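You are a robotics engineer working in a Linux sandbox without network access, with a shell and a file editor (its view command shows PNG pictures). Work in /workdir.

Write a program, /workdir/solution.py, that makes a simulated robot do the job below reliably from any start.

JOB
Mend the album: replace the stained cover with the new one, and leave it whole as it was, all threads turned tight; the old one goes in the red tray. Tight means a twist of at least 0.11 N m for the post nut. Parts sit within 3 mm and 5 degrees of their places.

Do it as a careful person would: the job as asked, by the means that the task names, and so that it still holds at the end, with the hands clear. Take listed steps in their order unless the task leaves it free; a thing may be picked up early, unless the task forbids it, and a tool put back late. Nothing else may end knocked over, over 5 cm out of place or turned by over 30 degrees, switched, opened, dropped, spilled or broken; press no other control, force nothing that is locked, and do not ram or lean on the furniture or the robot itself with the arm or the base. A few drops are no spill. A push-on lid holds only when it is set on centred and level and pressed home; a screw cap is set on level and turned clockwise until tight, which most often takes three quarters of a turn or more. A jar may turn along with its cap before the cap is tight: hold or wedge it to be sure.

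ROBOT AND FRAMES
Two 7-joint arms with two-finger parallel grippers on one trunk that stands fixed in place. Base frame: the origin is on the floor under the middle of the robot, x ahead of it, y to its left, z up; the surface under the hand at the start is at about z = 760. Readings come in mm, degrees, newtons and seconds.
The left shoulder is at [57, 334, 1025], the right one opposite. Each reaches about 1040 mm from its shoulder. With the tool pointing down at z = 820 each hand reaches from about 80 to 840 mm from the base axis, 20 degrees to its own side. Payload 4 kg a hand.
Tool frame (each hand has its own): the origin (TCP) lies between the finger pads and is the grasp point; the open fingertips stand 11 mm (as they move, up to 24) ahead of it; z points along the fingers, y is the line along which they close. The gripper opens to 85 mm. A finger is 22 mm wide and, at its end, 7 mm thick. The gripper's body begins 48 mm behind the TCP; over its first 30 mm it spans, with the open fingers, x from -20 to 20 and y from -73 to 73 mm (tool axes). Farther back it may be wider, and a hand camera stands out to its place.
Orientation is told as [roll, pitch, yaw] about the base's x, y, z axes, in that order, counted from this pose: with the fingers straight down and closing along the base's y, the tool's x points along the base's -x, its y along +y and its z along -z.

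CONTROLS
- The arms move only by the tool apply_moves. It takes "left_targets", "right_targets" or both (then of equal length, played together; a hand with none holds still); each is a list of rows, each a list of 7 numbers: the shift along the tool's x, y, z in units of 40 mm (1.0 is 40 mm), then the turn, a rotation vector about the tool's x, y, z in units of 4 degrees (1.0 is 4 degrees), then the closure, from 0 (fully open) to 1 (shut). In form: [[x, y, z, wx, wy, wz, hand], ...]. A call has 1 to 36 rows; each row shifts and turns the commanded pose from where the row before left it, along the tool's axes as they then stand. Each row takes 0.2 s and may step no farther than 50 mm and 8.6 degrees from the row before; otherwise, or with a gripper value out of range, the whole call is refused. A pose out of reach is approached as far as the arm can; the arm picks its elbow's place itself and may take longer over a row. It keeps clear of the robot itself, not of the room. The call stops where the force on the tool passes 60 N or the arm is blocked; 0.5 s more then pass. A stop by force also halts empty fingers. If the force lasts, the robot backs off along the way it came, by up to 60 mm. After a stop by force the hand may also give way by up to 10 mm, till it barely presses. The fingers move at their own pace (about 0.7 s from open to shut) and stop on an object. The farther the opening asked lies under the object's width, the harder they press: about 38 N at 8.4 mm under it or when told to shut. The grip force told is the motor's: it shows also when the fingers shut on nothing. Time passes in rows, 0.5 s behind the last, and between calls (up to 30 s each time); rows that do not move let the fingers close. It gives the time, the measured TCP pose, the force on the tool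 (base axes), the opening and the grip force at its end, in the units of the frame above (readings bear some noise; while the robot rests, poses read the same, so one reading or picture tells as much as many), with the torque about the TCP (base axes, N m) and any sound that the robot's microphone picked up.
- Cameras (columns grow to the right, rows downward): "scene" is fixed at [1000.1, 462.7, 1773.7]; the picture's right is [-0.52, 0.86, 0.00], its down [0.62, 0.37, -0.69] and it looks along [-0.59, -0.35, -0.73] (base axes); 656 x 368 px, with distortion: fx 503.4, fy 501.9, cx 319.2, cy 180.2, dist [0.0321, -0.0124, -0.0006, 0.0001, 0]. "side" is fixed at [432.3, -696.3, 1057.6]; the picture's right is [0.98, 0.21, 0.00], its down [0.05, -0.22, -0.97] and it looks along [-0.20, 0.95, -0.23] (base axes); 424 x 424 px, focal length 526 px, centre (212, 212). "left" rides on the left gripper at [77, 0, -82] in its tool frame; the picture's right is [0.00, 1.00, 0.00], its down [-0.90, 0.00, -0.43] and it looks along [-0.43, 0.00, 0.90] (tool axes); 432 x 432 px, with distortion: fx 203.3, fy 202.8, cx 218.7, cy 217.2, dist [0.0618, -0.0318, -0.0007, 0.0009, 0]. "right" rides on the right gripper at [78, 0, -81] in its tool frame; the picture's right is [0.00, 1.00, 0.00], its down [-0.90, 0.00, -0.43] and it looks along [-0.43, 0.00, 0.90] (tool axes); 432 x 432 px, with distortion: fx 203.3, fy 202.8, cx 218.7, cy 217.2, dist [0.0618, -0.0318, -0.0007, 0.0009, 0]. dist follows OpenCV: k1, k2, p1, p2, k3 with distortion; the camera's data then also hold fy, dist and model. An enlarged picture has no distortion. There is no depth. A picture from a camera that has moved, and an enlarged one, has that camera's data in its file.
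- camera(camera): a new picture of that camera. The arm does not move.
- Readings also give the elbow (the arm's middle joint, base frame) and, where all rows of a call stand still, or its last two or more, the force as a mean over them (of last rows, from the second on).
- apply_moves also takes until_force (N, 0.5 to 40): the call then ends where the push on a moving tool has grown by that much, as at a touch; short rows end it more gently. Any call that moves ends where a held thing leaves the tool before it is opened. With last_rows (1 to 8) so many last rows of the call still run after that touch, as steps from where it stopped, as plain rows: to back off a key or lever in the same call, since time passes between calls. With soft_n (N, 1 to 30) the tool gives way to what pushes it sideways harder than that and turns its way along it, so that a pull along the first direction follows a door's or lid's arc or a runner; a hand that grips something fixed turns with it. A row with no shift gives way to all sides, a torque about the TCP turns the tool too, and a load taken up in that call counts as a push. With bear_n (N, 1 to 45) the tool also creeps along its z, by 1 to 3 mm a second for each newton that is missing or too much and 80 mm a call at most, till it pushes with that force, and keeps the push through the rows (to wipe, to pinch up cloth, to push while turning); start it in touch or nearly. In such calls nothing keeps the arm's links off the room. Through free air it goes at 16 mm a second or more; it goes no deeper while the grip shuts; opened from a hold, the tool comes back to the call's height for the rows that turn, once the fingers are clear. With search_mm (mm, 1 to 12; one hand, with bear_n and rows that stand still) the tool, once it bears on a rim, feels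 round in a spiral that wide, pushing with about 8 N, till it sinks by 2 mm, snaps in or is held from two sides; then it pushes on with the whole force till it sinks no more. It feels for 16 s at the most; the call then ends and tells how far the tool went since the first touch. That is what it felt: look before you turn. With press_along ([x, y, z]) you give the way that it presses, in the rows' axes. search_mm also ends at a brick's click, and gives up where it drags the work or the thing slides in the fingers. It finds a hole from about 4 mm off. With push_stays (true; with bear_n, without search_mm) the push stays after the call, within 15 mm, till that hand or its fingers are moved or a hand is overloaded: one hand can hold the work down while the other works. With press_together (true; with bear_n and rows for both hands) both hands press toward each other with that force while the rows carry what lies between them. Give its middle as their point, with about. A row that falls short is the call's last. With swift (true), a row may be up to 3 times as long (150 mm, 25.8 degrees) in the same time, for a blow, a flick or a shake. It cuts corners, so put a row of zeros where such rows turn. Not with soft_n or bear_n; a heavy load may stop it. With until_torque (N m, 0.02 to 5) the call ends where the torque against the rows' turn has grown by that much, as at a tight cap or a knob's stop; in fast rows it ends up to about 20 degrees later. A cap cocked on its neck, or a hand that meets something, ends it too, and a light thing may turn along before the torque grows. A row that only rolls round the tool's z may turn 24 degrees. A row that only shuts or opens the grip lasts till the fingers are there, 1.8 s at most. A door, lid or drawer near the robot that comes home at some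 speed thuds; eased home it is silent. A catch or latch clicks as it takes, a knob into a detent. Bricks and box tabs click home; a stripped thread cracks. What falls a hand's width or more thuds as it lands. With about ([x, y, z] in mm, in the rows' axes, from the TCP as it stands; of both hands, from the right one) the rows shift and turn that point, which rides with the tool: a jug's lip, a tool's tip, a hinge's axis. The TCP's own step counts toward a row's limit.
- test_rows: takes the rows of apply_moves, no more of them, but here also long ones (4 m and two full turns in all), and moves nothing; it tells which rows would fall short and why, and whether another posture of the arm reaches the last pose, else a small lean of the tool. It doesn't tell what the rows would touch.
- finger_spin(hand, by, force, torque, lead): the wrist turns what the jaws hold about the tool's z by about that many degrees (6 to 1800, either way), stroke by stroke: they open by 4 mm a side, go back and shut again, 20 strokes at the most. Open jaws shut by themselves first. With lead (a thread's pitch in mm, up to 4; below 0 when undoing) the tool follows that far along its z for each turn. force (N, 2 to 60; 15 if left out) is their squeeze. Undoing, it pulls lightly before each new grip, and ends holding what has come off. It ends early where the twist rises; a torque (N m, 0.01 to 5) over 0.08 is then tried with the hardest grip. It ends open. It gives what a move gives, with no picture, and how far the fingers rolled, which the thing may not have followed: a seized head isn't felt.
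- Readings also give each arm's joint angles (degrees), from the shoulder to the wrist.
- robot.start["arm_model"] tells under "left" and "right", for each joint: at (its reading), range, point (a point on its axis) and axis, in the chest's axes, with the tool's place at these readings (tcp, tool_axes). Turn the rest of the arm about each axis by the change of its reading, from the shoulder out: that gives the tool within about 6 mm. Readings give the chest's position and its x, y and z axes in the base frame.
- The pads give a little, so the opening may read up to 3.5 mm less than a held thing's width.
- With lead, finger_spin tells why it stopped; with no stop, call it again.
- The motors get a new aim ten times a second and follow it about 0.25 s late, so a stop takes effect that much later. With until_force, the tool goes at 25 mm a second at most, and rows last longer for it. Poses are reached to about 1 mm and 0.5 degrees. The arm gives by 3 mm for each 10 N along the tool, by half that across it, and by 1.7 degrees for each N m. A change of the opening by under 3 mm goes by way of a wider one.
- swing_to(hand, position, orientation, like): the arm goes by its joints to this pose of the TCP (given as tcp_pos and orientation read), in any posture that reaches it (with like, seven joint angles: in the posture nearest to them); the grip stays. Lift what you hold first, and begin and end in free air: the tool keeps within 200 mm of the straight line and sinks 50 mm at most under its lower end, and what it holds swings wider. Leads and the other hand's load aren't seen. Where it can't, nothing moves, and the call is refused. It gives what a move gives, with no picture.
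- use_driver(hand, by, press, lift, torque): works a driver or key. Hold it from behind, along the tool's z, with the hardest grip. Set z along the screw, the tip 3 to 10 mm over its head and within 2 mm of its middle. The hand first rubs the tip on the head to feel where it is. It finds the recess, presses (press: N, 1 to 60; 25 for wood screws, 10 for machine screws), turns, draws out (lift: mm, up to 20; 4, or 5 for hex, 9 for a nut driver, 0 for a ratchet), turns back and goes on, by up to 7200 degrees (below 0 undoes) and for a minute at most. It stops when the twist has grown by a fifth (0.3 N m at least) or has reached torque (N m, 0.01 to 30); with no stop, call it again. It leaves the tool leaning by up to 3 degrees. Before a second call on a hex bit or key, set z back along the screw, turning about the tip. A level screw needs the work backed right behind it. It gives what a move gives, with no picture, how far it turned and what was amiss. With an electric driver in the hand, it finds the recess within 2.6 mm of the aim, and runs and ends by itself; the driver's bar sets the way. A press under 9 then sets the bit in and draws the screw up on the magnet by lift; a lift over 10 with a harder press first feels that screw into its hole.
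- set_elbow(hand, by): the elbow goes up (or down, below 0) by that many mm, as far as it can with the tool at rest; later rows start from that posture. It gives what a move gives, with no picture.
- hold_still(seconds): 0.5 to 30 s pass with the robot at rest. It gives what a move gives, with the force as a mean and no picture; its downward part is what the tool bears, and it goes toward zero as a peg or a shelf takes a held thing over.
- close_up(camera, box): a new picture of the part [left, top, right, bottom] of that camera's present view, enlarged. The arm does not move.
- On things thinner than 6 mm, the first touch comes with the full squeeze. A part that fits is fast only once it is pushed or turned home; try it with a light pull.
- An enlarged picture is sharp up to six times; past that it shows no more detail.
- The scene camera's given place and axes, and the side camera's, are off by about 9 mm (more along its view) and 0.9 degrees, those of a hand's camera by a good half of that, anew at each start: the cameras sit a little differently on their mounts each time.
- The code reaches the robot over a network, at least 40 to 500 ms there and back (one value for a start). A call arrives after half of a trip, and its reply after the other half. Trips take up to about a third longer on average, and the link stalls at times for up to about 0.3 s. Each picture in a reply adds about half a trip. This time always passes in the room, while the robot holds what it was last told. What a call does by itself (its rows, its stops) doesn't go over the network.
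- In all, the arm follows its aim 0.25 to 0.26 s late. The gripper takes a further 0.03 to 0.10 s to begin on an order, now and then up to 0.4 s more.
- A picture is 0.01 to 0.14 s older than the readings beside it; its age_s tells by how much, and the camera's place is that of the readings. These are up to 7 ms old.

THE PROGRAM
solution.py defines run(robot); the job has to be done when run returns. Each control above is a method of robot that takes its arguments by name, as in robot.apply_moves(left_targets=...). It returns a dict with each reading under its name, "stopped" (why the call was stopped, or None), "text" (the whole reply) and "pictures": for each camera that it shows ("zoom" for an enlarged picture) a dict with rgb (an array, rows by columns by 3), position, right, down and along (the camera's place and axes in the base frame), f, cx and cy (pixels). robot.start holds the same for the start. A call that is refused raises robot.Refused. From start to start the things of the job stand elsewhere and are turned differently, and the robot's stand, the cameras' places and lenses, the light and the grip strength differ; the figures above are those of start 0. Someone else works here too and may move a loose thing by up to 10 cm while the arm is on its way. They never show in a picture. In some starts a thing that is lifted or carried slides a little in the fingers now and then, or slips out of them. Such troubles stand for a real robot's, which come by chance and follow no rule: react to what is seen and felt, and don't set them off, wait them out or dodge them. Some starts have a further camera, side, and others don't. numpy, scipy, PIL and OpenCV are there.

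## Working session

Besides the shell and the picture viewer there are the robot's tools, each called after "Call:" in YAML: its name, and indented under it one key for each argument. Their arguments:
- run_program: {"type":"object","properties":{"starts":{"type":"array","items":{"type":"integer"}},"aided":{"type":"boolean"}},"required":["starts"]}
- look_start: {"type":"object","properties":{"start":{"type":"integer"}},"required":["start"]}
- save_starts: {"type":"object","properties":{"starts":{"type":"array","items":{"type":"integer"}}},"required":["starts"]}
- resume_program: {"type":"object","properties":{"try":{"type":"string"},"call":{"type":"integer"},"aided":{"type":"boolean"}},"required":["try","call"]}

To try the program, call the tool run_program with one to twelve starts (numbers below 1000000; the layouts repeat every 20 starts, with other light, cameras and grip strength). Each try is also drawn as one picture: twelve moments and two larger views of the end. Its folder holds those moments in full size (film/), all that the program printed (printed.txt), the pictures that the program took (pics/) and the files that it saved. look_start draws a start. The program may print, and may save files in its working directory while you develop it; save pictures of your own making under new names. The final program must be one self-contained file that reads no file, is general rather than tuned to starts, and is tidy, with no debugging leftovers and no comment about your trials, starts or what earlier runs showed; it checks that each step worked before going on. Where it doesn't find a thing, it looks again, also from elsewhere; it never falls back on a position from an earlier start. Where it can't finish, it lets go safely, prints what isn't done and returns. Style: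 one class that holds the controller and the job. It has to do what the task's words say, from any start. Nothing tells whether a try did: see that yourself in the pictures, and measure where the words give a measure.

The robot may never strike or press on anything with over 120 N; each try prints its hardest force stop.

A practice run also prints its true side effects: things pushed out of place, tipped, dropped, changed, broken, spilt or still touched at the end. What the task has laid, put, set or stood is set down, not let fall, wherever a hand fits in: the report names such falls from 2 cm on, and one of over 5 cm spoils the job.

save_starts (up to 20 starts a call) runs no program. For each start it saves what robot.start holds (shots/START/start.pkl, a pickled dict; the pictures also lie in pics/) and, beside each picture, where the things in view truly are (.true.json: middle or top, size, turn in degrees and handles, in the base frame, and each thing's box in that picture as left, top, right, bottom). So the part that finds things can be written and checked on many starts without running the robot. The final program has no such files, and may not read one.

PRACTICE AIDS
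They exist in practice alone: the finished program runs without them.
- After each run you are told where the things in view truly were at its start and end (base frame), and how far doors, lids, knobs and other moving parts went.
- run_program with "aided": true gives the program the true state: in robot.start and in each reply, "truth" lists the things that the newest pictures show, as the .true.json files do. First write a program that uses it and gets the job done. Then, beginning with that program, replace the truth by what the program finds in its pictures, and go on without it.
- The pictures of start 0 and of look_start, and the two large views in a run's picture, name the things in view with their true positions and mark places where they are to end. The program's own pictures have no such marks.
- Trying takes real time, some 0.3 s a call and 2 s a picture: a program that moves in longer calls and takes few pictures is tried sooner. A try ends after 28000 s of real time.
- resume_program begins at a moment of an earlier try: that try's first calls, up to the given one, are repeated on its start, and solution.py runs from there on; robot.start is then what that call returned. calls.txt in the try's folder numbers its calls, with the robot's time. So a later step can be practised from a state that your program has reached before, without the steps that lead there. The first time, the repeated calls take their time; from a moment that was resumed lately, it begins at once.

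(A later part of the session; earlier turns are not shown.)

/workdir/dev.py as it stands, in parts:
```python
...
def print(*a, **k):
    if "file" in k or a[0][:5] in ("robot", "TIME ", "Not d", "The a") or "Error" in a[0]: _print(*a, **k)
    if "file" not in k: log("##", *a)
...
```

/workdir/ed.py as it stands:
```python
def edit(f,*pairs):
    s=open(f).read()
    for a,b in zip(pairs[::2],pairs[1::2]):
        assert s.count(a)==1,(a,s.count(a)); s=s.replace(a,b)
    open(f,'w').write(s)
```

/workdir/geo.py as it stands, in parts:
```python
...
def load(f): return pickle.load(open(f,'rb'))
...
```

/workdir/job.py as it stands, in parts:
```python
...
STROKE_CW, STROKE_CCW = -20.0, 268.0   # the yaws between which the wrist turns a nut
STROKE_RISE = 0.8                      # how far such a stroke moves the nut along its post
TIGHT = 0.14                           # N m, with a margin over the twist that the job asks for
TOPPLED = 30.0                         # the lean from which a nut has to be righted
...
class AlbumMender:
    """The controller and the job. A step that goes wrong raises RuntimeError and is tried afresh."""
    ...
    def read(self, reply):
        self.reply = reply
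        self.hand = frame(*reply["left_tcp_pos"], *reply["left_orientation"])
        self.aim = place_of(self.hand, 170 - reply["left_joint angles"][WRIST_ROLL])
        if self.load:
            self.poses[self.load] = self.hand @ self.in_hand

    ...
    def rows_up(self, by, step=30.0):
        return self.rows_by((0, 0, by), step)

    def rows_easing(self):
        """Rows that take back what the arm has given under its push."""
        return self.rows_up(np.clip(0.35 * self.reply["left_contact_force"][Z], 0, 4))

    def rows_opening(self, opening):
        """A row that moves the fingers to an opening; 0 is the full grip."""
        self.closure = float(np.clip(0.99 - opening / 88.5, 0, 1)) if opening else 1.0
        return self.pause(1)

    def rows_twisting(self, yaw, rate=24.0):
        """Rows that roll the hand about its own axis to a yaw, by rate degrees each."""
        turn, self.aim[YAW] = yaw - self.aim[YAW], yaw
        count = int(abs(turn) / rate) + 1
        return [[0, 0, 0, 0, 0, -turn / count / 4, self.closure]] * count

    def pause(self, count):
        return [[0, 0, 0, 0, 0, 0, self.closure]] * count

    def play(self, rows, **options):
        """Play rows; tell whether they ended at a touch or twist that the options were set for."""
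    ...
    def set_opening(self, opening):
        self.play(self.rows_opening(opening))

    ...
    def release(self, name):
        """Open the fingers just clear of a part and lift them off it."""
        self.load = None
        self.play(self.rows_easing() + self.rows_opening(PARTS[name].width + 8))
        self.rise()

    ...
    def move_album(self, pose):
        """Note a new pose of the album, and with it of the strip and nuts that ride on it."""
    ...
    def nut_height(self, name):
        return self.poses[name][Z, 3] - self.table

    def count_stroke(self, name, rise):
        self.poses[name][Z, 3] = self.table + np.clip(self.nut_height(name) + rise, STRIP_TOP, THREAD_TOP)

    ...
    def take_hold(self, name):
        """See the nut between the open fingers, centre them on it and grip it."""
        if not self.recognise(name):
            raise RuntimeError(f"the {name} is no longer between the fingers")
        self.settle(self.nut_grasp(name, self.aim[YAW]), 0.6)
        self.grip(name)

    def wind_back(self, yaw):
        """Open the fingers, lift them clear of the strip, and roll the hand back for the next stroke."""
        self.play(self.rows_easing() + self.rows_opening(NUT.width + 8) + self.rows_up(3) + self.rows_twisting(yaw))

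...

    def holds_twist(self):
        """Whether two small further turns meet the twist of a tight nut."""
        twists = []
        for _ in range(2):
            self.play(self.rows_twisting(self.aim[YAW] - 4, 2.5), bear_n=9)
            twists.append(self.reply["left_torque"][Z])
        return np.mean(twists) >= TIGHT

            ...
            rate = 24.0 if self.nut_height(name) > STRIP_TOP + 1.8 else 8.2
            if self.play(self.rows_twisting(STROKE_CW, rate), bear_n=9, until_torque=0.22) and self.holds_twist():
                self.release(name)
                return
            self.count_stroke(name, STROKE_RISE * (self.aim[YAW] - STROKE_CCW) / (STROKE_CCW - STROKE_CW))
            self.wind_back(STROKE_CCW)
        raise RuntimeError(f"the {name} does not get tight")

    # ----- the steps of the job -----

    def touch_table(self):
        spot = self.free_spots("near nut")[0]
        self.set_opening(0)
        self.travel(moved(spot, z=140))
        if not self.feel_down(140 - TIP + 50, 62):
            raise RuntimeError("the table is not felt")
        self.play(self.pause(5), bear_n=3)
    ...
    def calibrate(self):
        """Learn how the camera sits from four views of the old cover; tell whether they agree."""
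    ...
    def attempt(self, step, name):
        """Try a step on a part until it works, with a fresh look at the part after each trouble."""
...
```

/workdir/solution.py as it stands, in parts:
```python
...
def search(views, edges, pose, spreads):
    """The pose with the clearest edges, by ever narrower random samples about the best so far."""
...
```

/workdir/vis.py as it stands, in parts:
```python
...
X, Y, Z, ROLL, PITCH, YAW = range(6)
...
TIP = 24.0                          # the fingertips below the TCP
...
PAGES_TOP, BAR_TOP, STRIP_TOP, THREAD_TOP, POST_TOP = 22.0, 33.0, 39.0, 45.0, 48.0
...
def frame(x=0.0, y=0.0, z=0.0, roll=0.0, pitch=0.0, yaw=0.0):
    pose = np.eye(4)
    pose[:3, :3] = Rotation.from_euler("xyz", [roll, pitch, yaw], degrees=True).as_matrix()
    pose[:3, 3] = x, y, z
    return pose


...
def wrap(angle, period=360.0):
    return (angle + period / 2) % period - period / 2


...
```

```bash
cd /workdir && python - <<'E'
import glob,pickle,json,numpy as np,cv2
from m_sol import *
for d in sorted(glob.glob('runs/036_*'))[:5]:
    ys=[]
    for f in sorted(glob.glob(d+'/v*.pkl')):
        t=[x for x in pickle.load(open(f,'rb'))['truth'] if x['name']=='album' and 'yaw' in x]
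        if t and (not ys or abs(t[0]['yaw']-ys[-1][1])>1.5): ys.append((int(f[-7:-4]),round(t[0]['yaw'])))
    print(d[-3:],ys)
# hand yaw at each picture of start 400 (album looks are taken at the album's heading)
for r in ('038_start400','038_start411'):
  out=[]
  for f in sorted(glob.glob(f'runs/{r}/pics/*_zoom.json')):
    j=json.load(open(f)); j=j.get('camera',j) if isinstance(j.get('camera'),dict) else j
    rt=j.get('right') or j.get('image_right'); y=round(np.degrees(np.arctan2(-rt[0],rt[1])))
    if not out or out[-1][1]!=y: out.append((int(f.split('/')[-1][:3]),y))
  print(r,' '.join(f'{a}:{b}' for a,b in out))
E
```

```text
202 [(1, -55), (25, -52), (26, -50), (28, -48), (38, -46), (42, -44)]
206 [(1, -87), (29, -85), (38, -83), (41, -81)]
208 [(1, -92), (25, -90), (28, -88), (38, -86), (40, -84)]
214 [(1, -89), (38, -86), (147, -84)]
219 [(1, -86), (25, -84), (29, -82), (39, -80), (42, -78), (153, -80)]
038_start400 6:0 20:-25 25:75 28:165 32:0 41:-180 47:0 56:180 63:0 65:-23 72:-20 112:-21 120:-20 148:60 152:0 154:-23 162:-20 234:0 239:-20 241:-17 258:60 260:-180 263:-17 267:-16 273:180 282:0 284:-9 288:-8 295:-17 308:-16 311:60 323:-16 335:-17 338:-16 345:60 351:-17 355:-92 423:-17 429:0 435:-32 439:-92 476:-91 482:-92 512:180 514:1 516:-32
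038_start411 6:0 21:10 26:110 29:-160 33:0 42:180 48:0 57:-180 59:180 64:0 66:12 73:-20 147:105 150:0 153:12 156:0 160:180 171:-20 195:-21 201:-20 233:150 237:0 239:22 241:27 245:28 257:105 259:180 261:27 276:-180 281:180 283:0 290:132 296:180 304:0 306:-11 311:-12 321:0 325:-180 333:-12 339:27 362:105 374:27 398:106 407:27 410:0 414:-180 421:180 423:0 452:180 459:-180 461:0 489:180 496:-180 498:0 505:27 517:0 522:-180 529:180 531:0 537:27 546:-92 611:27 619:150 627:28 629:-92 696:180 698:0 700:28
```

```bash
cd /workdir && cat > x13.py <<'E'


def run(robot):
    class R:
        def __init__(s): s.start = robot.camera(camera="left"); s.Refused = robot.Refused
        def __getattr__(s, n): return getattr(robot, n)
    m = AlbumMender(R()); m.closure = 1.0
    def show(tag):
        r = m.reply; t = robot.camera(camera="left")["truth"]
        print(tag, "yaw", round(m.aim[YAW], 1), "z", round(m.aim[Z], 1), r["left_contact_force"], r["left_torque"], r["left_opening"], r["left_gripper_force"], bool(r["stopped"]),
              [(x["name"][:5], x.get("yaw"), x["centre"][2]) for x in t if x["name"] in ("album", "post nut")])
    show("start")
    print("idle", [robot.hold_still(seconds=0.5)["left_torque"][2] for _ in range(8)])
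    m.play(m.rows_twisting(STROKE_CW, 8.2), bear_n=9, until_torque=0.22); show("stroke")
    for push in (9, 9, 9, 9, 14, 14, 14):
        m.play(m.rows_twisting(m.aim[YAW] - 4, 2.5), bear_n=push); show(f"turn{push}")
E
cat vis.py job.py x13.py > solution.py
```

```text
(no output)
```

Call:
resume_program:
  try: "038_start400"
  call: 369
  aided: true

```text
start 400: the program crashed; ended at 739 s after 1 calls; force stops 0; side effects: album nut is still touched; picture: runs/039_start400/film.png
truly, at the start (base frame, mm): album middle [430.0, 85.0, 784.0], turned -113.0 degrees; new cover middle [362.0, 275.0, 777.0], turned -99.0 degrees; spine strip middle [447.0, 125.0, 796.0], turned -113.0 degrees; post nut middle [409.0, 141.0, 805.0], turned -113.0 degrees; post nut middle [486.0, 108.0, 805.0], turned -113.0 degrees; stained cover middle [430.0, 85.0, 787.0], turned -113.0 degrees; red tray top [377.0, -120.0, 764.0], turned -90.0 degrees; red tray middle [377.0, -120.0, 771.0], turned -90.0 degrees; cover board middle [615.0, 220.0, 761.0], turned -87.0 degrees; bone folder middle [725.0, 289.0, 763.0], turned -82.0 degrees; cover rest middle [362.0, 275.0, 766.0], turned -9.0 degrees; blank board middle [615.0, -30.0, 761.0], turned 2.0 degrees; eraser middle [730.0, 160.0, 766.0], turned -70.0 degrees; blank board middle [620.0, 70.0, 761.0], turned -3.0 degrees; lamp post middle [944.0, 393.0, 1115.0], turned to 0.0 degrees (shut 0.0, open 60.0); pencil middle [745.0, 0.0, 764.0], turned 82.0 degrees
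truly, at the end (base frame, mm): album middle [430.0, 77.0, 784.0], turned -107.0 degrees; new cover middle [430.0, 77.0, 787.0], turned -107.0 degrees; spine strip middle [443.0, 118.0, 796.0], turned -107.0 degrees; post nut middle [403.0, 130.0, 806.0], turned 161.0 degrees; post nut middle [516.0, 180.0, 766.0], turned 108.0 degrees; stained cover middle [379.0, -125.0, 769.0], turned -90.0 degrees; red tray top [377.0, -120.0, 764.0], turned -90.0 degrees; cover rest middle [362.0, 275.0, 766.0], turned -9.0 degrees; blank board middle [620.0, 70.0, 761.0], turned -3.0 degrees; cover board middle [615.0, 220.0, 761.0], turned -87.0 degrees; red tray middle [377.0, -120.0, 771.0], turned -90.0 degrees; blank board middle [615.0, -30.0, 761.0], turned 2.0 degrees; eraser middle [730.0, 160.0, 766.0], turned -70.0 degrees; bone folder middle [725.0, 289.0, 763.0], turned -82.0 degrees; pencil middle [745.0, 0.0, 764.0], turned 82.0 degrees; ruler middle [795.0, 100.0, 761.0], turned -88.0 degrees
truly, parts that move: lamp post turns from 0 (shut) to 60 (open) degrees: 0 at the start, 0 to 0 on the way, 0 at the end
Traceback (most recent call last):
  File "solution.py", line 1438, in run
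    m = AlbumMender(R()); m.closure = 1.0
  File "solution.py", line 575, in __init__
    self.read(robot.start)
    ~~~~~~~~~^^^^^^^^^^^^^
  File "solution.py", line 584, in read
    self.hand = frame(*reply["left_tcp_pos"], *reply["left_orientation"])
                       ~~~~~^^^^^^^^^^^^^^^^
KeyError: 'left_tcp_pos'
```

```bash
cd /workdir && cp final_037.py solution.py
```

```text
(no output)
```

```bash
cd /workdir && sed -i 's/s.start = robot.camera(camera="left");/s.start = {**robot.start, "pictures": robot.camera(camera="left")["pictures"]};/; s/\["truth"\]/.get("truth", [])/; s/x\["centre"\]\[2\]/x.get("centre", [0,0,0])[2]/' x13.py && cat vis.py job.py x13.py > solution.py
```

```text
(no output)
```

Call:
resume_program:
  try: "038_start400"
  call: 369
  aided: true

```text
start 400: the program ran to its end; ended at 763 s after 26 calls; force stops 0; side effects: album strip is still touched; album nut is still touched; picture: runs/040_start400/film.png
truly, at the start (base frame, mm): album middle [430.0, 85.0, 784.0], turned -113.0 degrees; new cover middle [362.0, 275.0, 777.0], turned -99.0 degrees; spine strip middle [447.0, 125.0, 796.0], turned -113.0 degrees; post nut middle [409.0, 141.0, 805.0], turned -113.0 degrees; post nut middle [486.0, 108.0, 805.0], turned -113.0 degrees; stained cover middle [430.0, 85.0, 787.0], turned -113.0 degrees; red tray top [377.0, -120.0, 764.0], turned -90.0 degrees; red tray middle [377.0, -120.0, 771.0], turned -90.0 degrees; cover board middle [615.0, 220.0, 761.0], turned -87.0 degrees; bone folder middle [725.0, 289.0, 763.0], turned -82.0 degrees; cover rest middle [362.0, 275.0, 766.0], turned -9.0 degrees; blank board middle [615.0, -30.0, 761.0], turned 2.0 degrees; eraser middle [730.0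, 160.0, 766.0], turned -70.0 degrees; blank board middle [620.0, 70.0, 761.0], turned -3.0 degrees; lamp post middle [944.0, 393.0, 1115.0], turned to 0.0 degrees (shut 0.0, open 60.0); pencil middle [745.0, 0.0, 764.0], turned 82.0 degrees
truly, at the end (base frame, mm): album middle [412.0, 70.0, 784.0], turned -127.0 degrees; new cover middle [412.0, 71.0, 787.0], turned -127.0 degrees; spine strip middle [439.0, 105.0, 796.0], turned -127.0 degrees; post nut middle [405.0, 130.0, 805.0], turned -23.0 degrees; post nut middle [516.0, 180.0, 766.0], turned 108.0 degrees; stained cover middle [379.0, -125.0, 769.0], turned -90.0 degrees; red tray top [377.0, -120.0, 764.0], turned -90.0 degrees; cover rest middle [362.0, 275.0, 766.0], turned -9.0 degrees; blank board middle [620.0, 70.0, 761.0], turned -3.0 degrees; cover board middle [615.0, 220.0, 761.0], turned -87.0 degrees; red tray middle [377.0, -120.0, 771.0], turned -90.0 degrees; blank board middle [615.0, -30.0, 761.0], turned 2.0 degrees; eraser middle [730.0, 160.0, 766.0], turned -70.0 degrees; bone folder middle [725.0, 289.0, 763.0], turned -82.0 degrees; pencil middle [745.0, 0.0, 764.0], turned 82.0 degrees; ruler middle [795.0, 100.0, 761.0], turned -88.0 degrees
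truly, parts that move: lamp post turns from 0 (shut) to 60 (open) degrees: 0 at the start, 0 to 0 on the way, 0 at the end
start yaw 268.2 z 827.4 [0.3, -0.4, 0.7] [0.04, -0.01, -0.03] 20.8 21.1 False [('album', -107.0, 784.0), ('post ', 161.0, 806.0), ('post ', 108.0, 766.0)]
idle [0.0, -0.02, 0.03, 0.01, 0.03, 0.0, 0.01, 0.01]
stroke yaw 74.8 z 822.9 [-1.5, -0.2, 0.9] [0.04, 0.0, 0.0] 22.1 20.8 True [('album', -119.0, 784.0), ('post ', -12.0, 805.0), ('post ', 108.0, 766.0)]
turn9 yaw 71.3 z 822.9 [-2.8, 2.2, 12.5] [0.1, 0.08, 0.15] 21.5 20.7 False [('album', -119.0, 784.0), ('post ', -13.0, 805.0), ('post ', 108.0, 766.0)]
turn9 yaw 67.4 z 823.1 [-1.8, 0.5, 8.7] [0.08, 0.12, 0.19] 21.5 21.1 False [('album', -122.0, 784.0), ('post ', -15.0, 805.0), ('post ', 108.0, 766.0)]
turn9 yaw 63.5 z 823.1 [-2.9, -0.6, 7.9] [0.09, 0.11, 0.17] 21.5 20.4 False [('album', -124.0, 784.0), ('post ', -18.0, 805.0), ('post ', 108.0, 766.0)]
turn9 yaw 59.4 z 823.1 [-3.6, -0.8, 8.8] [0.05, 0.11, 0.17] 21.5 20.8 False [('album', -126.0, 784.0), ('post ', -20.0, 805.0), ('post ', 108.0, 766.0)]
turn14 yaw 55.4 z 823.1 [-3.4, 0.4, 16.0] [0.15, 0.16, 0.1] 21.3 21.5 False [('album', -126.0, 784.0), ('post ', -20.0, 805.0), ('post ', 108.0, 766.0)]
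turn14 yaw 51.6 z 823.1 [-3.3, 0.0, 14.1] [0.07, 0.11, 0.2] 20.5 21.2 False [('album', -127.0, 784.0), ('post ', -21.0, 805.0), ('post ', 108.0, 766.0)]
turn14 yaw 47.7 z 823.0 [-4.3, -0.4, 12.9] [0.12, 0.13, 0.27] 20.5 20.7 False [('album', -127.0, 784.0), ('post ', -23.0, 805.0), ('post ', 108.0, 766.0)]
```

```bash
cd /workdir && cp final_037.py solution.py
```

```text
(no output)
```

```bash
cd /workdir && python - <<'E'
s=open('x13.py').read()
s=s[:s.index('    def show')]+'''    def show(tag):
        r = m.reply; t = robot.camera(camera="left").get("truth", [])
        a = [x["yaw"] for x in t if x["name"] == "album"][0]; n = [x["yaw"] for x in t if x["name"] == "post nut" and x["centre"][2] > 790][0]
        print(tag, f"y{m.aim[YAW]:.0f} z{m.aim[Z]:.1f} F{r['left_contact_force'][2]} T{r['left_torque'][2]} o{r['left_opening']} a{a:.0f} rel{wrap(n - a):.0f}")
    def regrip():
        m.play(m.rows_easing() + m.rows_opening(29)); m.play(m.rows_up(827.3 - m.aim[Z]) + m.pause(2)); m.set_opening(0); show("regrip")
    m.play(m.rows_twisting(128, 8.2), bear_n=9); show("stroke"); regrip()
    for k in range(34):
        m.play(m.rows_twisting(m.aim[YAW] - 3, 2.5), bear_n=9); show("")
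        if m.aim[Z] < 824: regrip()
'''
open('x13.py','w').write(s)
E
cat vis.py job.py x13.py > solution.py
```

```text
(no output)
```

Call:
resume_program:
  try: "038_start400"
  call: 369
  aided: true

```text
start 400: the program ran to its end; ended at 806 s after 95 calls; force stops 0; side effects: album nut is still touched; picture: runs/041_start400/film.png
truly, at the start (base frame, mm): album middle [430.0, 85.0, 784.0], turned -113.0 degrees; new cover middle [362.0, 275.0, 777.0], turned -99.0 degrees; spine strip middle [447.0, 125.0, 796.0], turned -113.0 degrees; post nut middle [409.0, 141.0, 805.0], turned -113.0 degrees; post nut middle [486.0, 108.0, 805.0], turned -113.0 degrees; stained cover middle [430.0, 85.0, 787.0], turned -113.0 degrees; red tray top [377.0, -120.0, 764.0], turned -90.0 degrees; red tray middle [377.0, -120.0, 771.0], turned -90.0 degrees; cover board middle [615.0, 220.0, 761.0], turned -87.0 degrees; bone folder middle [725.0, 289.0, 763.0], turned -82.0 degrees; cover rest middle [362.0, 275.0, 766.0], turned -9.0 degrees; blank board middle [615.0, -30.0, 761.0], turned 2.0 degrees; eraser middle [730.0, 160.0, 766.0], turned -70.0 degrees; blank board middle [620.0, 70.0, 761.0], turned -3.0 degrees; lamp post middle [944.0, 393.0, 1115.0], turned to 0.0 degrees (shut 0.0, open 60.0); pencil middle [745.0, 0.0, 764.0], turned 82.0 degrees
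truly, at the end (base frame, mm): album middle [430.0, 77.0, 784.0], turned -107.0 degrees; new cover middle [430.0, 77.0, 787.0], turned -107.0 degrees; spine strip middle [443.0, 118.0, 796.0], turned -107.0 degrees; post nut middle [402.0, 130.0, 805.0], turned -3.0 degrees; post nut middle [516.0, 180.0, 766.0], turned 108.0 degrees; stained cover middle [379.0, -125.0, 769.0], turned -90.0 degrees; red tray top [377.0, -120.0, 764.0], turned -90.0 degrees; cover rest middle [362.0, 275.0, 766.0], turned -9.0 degrees; blank board middle [620.0, 70.0, 761.0], turned -3.0 degrees; cover board middle [615.0, 220.0, 761.0], turned -87.0 degrees; red tray middle [377.0, -120.0, 771.0], turned -90.0 degrees; blank board middle [615.0, -30.0, 761.0], turned 2.0 degrees; eraser middle [730.0, 160.0, 766.0], turned -70.0 degrees; bone folder middle [725.0, 289.0, 763.0], turned -82.0 degrees; pencil middle [745.0, 0.0, 764.0], turned 82.0 degrees; ruler middle [795.0, 100.0, 761.0], turned -88.0 degrees
truly, parts that move: lamp post turns from 0 (shut) to 60 (open) degrees: 0 at the start, 0 to 0 on the way, 0 at the end
stroke y128 z826.5 F7.6 T0.04 o20.8 a-107 rel128
regrip y128 z827.6 F-0.3 T0.02 o20.7 a-107 rel128
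 y125 z827.0 F9.0 T0.08 o21.4 a-107 rel125
 y122 z826.9 F8.1 T0.09 o21.4 a-107 rel123
 y119 z826.9 F9.3 T0.09 o21.4 a-107 rel120
 y116 z826.9 F7.3 T0.14 o21.4 a-107 rel117
 y113 z826.7 F9.5 T0.11 o21.4 a-107 rel114
 y110 z826.6 F8.5 T0.13 o21.4 a-107 rel112
 y107 z826.5 F8.3 T0.14 o21.4 a-107 rel110
 y104 z826.0 F6.3 T0.17 o21.8 a-107 rel109
 y101 z825.2 F9.0 T0.12 o21.8 a-107 rel108
 y98 z824.5 F8.1 T0.1 o21.8 a-107 rel108
 y95 z823.9 F7.6 T0.04 o21.9 a-107 rel108
regrip y95 z827.3 F-0.6 T0.05 o21.8 a-107 rel108
 y92 z826.4 F7.8 T0.06 o21.8 a-107 rel108
 y89 z825.5 F6.2 T0.06 o21.8 a-107 rel108
 y86 z824.7 F6.0 T0.05 o21.8 a-107 rel108
 y83 z823.9 F6.5 T0.02 o21.9 a-107 rel108
regrip y83 z827.7 F0.3 T0.01 o21.8 a-107 rel108
 y80 z826.5 F9.7 T-0.1 o21.8 a-107 rel109
 y77 z826.0 F6.0 T-0.03 o21.3 a-107 rel109
 y74 z825.5 F8.7 T0.09 o20.9 a-107 rel109
 y71 z825.2 F6.3 T0.16 o21.3 a-107 rel108
 y68 z825.0 F8.9 T0.16 o21.3 a-107 rel106
 y65 z824.6 F6.7 T0.14 o21.6 a-107 rel106
 y62 z823.8 F8.2 T0.1 o21.6 a-107 rel105
regrip y62 z827.0 F0.0 T0.02 o21.4 a-107 rel105
 y59 z825.8 F8.5 T0.08 o21.4 a-107 rel105
 y56 z825.3 F6.0 T0.11 o22.0 a-107 rel105
 y53 z824.6 F7.0 T0.05 o22.0 a-107 rel105
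 y50 z823.8 F7.1 T0.05 o22.0 a-107 rel105
regrip y50 z826.7 F-0.3 T0.01 o21.7 a-107 rel105
 y47 z826.1 F9.0 T-0.01 o21.7 a-107 rel105
 y44 z824.9 F6.6 T0.03 o21.8 a-107 rel105
 y41 z824.2 F7.8 T-0.03 o21.8 a-107 rel105
 y38 z823.6 F8.1 T-0.04 o21.3 a-107 rel105
regrip y38 z827.9 F-0.5 T-0.04 o21.0 a-107 rel105
 y35 z827.3 F8.2 T0.03 o20.7 a-107 rel105
 y32 z826.8 F8.8 T0.08 o21.4 a-107 rel105
 y29 z826.0 F7.8 T0.16 o21.4 a-107 rel105
 y26 z825.5 F7.8 T0.13 o21.5 a-107 rel104
```

```bash
cd /workdir && cp final_037.py solution.py; python - <<'E'
import glob,re
for f in sorted(glob.glob('runs/0[23]*/log.txt')):
    L=open(f).read().split('\n')
    for i,l in enumerate(L[:-2]):
        if "until_torque': 0.22" in l and "{'bear_n': 9}" in L[i+1] and "{'bear_n': 9}" in L[i+2]:
            z=[float(re.search(r'\} \[(.*?)\]',x)[1].split()[2]) for x in L[i:i+3]]
            print(round(min(z),1),end=' ')
E
```

```text
826.5 826.5 825.3 826.7 825.6 825.5 827.2 825.2 823.3 823.1 822.8 823.1 825.8 825.7 823.1 824.5 822.9 825.0 825.4 826.7 826.1 825.8 826.3 826.1 825.5 826.1 825.1 822.8 823.4 823.0 822.8 826.6 826.7 827.8 826.6 825.6 825.8 826.3 826.2 826.4 826.8 826.9 826.7 826.2 825.7 826.5 827.1 826.4 827.0 826.1 826.4 826.4 823.7 826.2 826.4 824.9 823.1 825.3 825.7 827.1 822.6 824.1 823.6 824.5 827.4 826.8 826.9 826.4 825.0 824.8 825.5 827.4 824.7 824.1 823.1 824.5 825.9 826.3 827.2 826.8 825.1 824.9 825.8 825.7 825.6 826.9 826.7 826.3 826.3 825.9 825.9 826.3 825.8 826.2 827.3 826.1 825.0 825.0 825.5 825.4 826.2 825.4 826.0 826.2 825.9 825.9 826.2 826.0 825.5 825.0 827.1 825.1 826.1 826.1 
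```

```bash
cd /workdir && python - <<'E'
from ed import edit
s=open('job.py').read()
a=s.index('    def holds_twist(self):'); b=s.index('    # ----- the steps of the job')
new='''    def turn_home(self, name):
        """Turn the gripped nut on in small steps; tell whether three of them met the twist of a tight nut."""
        met = 0
        for _ in range(50):
            # A weak grip slips round the nut and sinks; on the strip, the tips would add their rub to the twist.
            if self.aim[Z] - TIP < self.table + STRIP_TOP + 1.5 or self.aim[YAW] < STROKE_CW:
                self.wind_back(STROKE_CCW - (STROKE_CCW - self.aim[YAW]) % FACET)
                self.take_hold(name)
            self.play(self.rows_twisting(self.aim[YAW] - 3, 2.5), bear_n=9)
            met += self.reply["left_torque"][Z] >= TIGHT
            if met == 3:
                return True
        return False

    def tighten(self, name):
        """Turn a nut down, stroke by stroke, until it is tight; the push keeps the album from turning."""
        for _ in range(14):
            self.take_hold(name)
            rate, twist = (24.0, 0.22) if self.nut_height(name) > STRIP_TOP + 1.8 else (8.2, 0.13)
            seated = self.play(self.rows_twisting(STROKE_CW, rate), bear_n=9, until_torque=twist)
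            self.count_stroke(name, STROKE_RISE * (self.aim[YAW] - STROKE_CCW) / (STROKE_CCW - STROKE_CW))
            if seated and self.turn_home(name):
                self.release(name)
                return
            self.wind_back(STROKE_CCW)
        raise RuntimeError(f"the {name} does not get tight")

'''
open('job.py','w').write(s[:a]+new+s[b:])
edit('job.py','''TIGHT = 0.14 ''','''FACET = 36.0                           # the turn from one flat of a nut to the next
TIGHT = 0.14 ''')
import glob,re,numpy as np
out=[]
for f in sorted(glob.glob('runs/03[156]_*/log.txt')):
    v=[float(re.search(r' T(-?[\d.]+)',l)[1]) for l in open(f) if " 12 {'bear_n': 9, 'until_torque': 0.22" in l and 'asked' not in l]
    if len(v)>5: out.append((round(np.mean(v),3),round(np.std(v),3)))
print(np.array(out).T)
E
cat > x14.py <<'E'


def run(robot):
    class R:
        def __init__(s): s.start = {**robot.start, "pictures": robot.camera(camera="left")["pictures"]}; s.Refused = robot.Refused
        def __getattr__(s, n): return getattr(robot, n)
    class M(AlbumMender):
        def play(s, rows, **o):
            r = super().play(rows, **o)
            if o.get("bear_n") == 9: print(f"{'STOP' if r else ''}y{s.aim[YAW]:.0f} z{s.aim[Z]:.1f} T{s.reply['left_torque'][2]} o{s.reply['left_opening']}", end=" | ")
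            return r
    m = M(R()); m.closure = 1.0; m.top = "new cover"
    m.release("near nut"); m.move_album(frame(442.6, 118.1, yaw=-17)); m.poses["far nut"] = frame(516, 180, 760); m.poses["near nut"][Z, 3] += 0.4
    print(m.calibrate())
    for nut in ("near nut", "far nut"):
        print(m.attempt(m.screw_on, nut), [(x["name"][:5], x["yaw"]) for x in robot.camera(camera="left")["truth"] if x["name"] in ("album", "post nut")])
E
cat vis.py job.py x14.py > solution.py
```

```text
[[ 0.008  0.     0.022  0.016 -0.01   0.006  0.008]
 [ 0.022  0.026  0.025  0.007  0.023  0.027  0.018]]
```

Call:
resume_program:
  try: "038_start400"
  call: 369
  aided: true

```text
start 400: the program ran to its end; ended at 1018 s after 141 calls; force stops 0; side effects: none; picture: runs/042_start400/film.png
truly, at the start (base frame, mm): album middle [430.0, 85.0, 784.0], turned -113.0 degrees; new cover middle [362.0, 275.0, 777.0], turned -99.0 degrees; spine strip middle [447.0, 125.0, 796.0], turned -113.0 degrees; post nut middle [409.0, 141.0, 805.0], turned -113.0 degrees; post nut middle [486.0, 108.0, 805.0], turned -113.0 degrees; stained cover middle [430.0, 85.0, 787.0], turned -113.0 degrees; red tray top [377.0, -120.0, 764.0], turned -90.0 degrees; red tray middle [377.0, -120.0, 771.0], turned -90.0 degrees; cover board middle [615.0, 220.0, 761.0], turned -87.0 degrees; bone folder middle [725.0, 289.0, 763.0], turned -82.0 degrees; cover rest middle [362.0, 275.0, 766.0], turned -9.0 degrees; blank board middle [615.0, -30.0, 761.0], turned 2.0 degrees; eraser middle [730.0, 160.0, 766.0], turned -70.0 degrees; blank board middle [620.0, 70.0, 761.0], turned -3.0 degrees; lamp post middle [944.0, 393.0, 1115.0], turned to 0.0 degrees (shut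 0.0, open 60.0); pencil middle [745.0, 0.0, 764.0], turned 82.0 degrees
truly, at the end (base frame, mm): album middle [437.0, 76.0, 784.0], turned -106.0 degrees; new cover middle [437.0, 76.0, 787.0], turned -106.0 degrees; spine strip middle [450.0, 117.0, 796.0], turned -106.0 degrees; post nut middle [409.0, 129.0, 805.0], turned 2.0 degrees; post nut middle [490.0, 105.0, 805.0], turned -3.0 degrees; stained cover middle [379.0, -125.0, 769.0], turned -90.0 degrees; red tray top [377.0, -120.0, 764.0], turned -90.0 degrees; blank board middle [620.0, 70.0, 761.0], turned -3.0 degrees; cover board middle [615.0, 220.0, 761.0], turned -87.0 degrees; blank board middle [615.0, -30.0, 761.0], turned 2.0 degrees; cover rest middle [362.0, 275.0, 766.0], turned -9.0 degrees; eraser middle [730.0, 160.0, 766.0], turned -70.0 degrees; red tray middle [377.0, -120.0, 771.0], turned -90.0 degrees; pencil middle [745.0, 0.0, 764.0], turned 82.0 degrees; bone folder middle [725.0, 289.0, 763.0], turned -82.0 degrees; ruler middle [795.0, 100.0, 761.0], turned -88.0 degrees
truly, parts that move: lamp post turns from 0 (shut) to 60 (open) degrees: 0 at the start, 0 to 0 on the way, 0 at the end
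True
STOPy117 z826.2 T-0.1 o20.8 | y115 z825.7 T0.12 o21.3 | y112 z825.7 T0.11 o21.3 | y109 z825.7 T0.15 o21.3 | y106 z825.5 T0.16 o21.3 | y103 z824.9 T0.14 o21.6 | True [('album', -106.0), ('post ', 2.0), ('post ', 108.0)]
y-20 z829.8 T0.03 o20.8 | y-20 z829.3 T0.01 o20.9 | y-20 z828.5 T0.01 o20.8 | y-20 z827.9 T0.01 o20.8 | y-20 z826.5 T-0.01 o20.8 | y-20 z825.6 T0.01 o20.8 | STOPy113 z825.4 T-0.1 o20.6 | y110 z825.0 T0.11 o21.3 | y108 z824.9 T0.14 o21.3 | y104 z824.9 T0.15 o21.3 | y102 z824.5 T0.13 o21.3 | y98 z823.6 T0.08 o21.4 | y239 z826.0 T0.08 o21.6 | y236 z825.5 T0.11 o21.9 | y234 z825.0 T0.07 o21.9 | y230 z824.2 T0.03 o21.9 | y263 z826.7 T-0.02 o21.7 | y260 z825.9 T0.0 o21.8 | y257 z825.1 T-0.02 o21.8 | y254 z824.6 T-0.03 o21.2 | y251 z824.0 T0.05 o21.2 | y248 z827.0 T0.12 o20.6 | y246 z826.4 T0.16 o21.5 | True [('album', -106.0), ('post ', 2.0), ('post ', -3.0)]
```

```bash
cd /workdir && cp final_037.py solution.py; python - <<'E'
import glob,pickle
E
```

```text
(no output)
```

```bash
cd /workdir && sed -i 's/self.table + STRIP_TOP + 1.5 or self.aim/self.table + STRIP_TOP + 1.8 or self.aim/' job.py && cat vis.py job.py > solution.py && cp solution.py final_043.py && cp job.py job_043.py && awk 'length>120' solution.py | wc -l && grep -c "holds_twist" solution.py; python -c "import solution" && tail -3 solution.py
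```

```text
0
0

def run(robot):
    AlbumMender(robot).mend()
```

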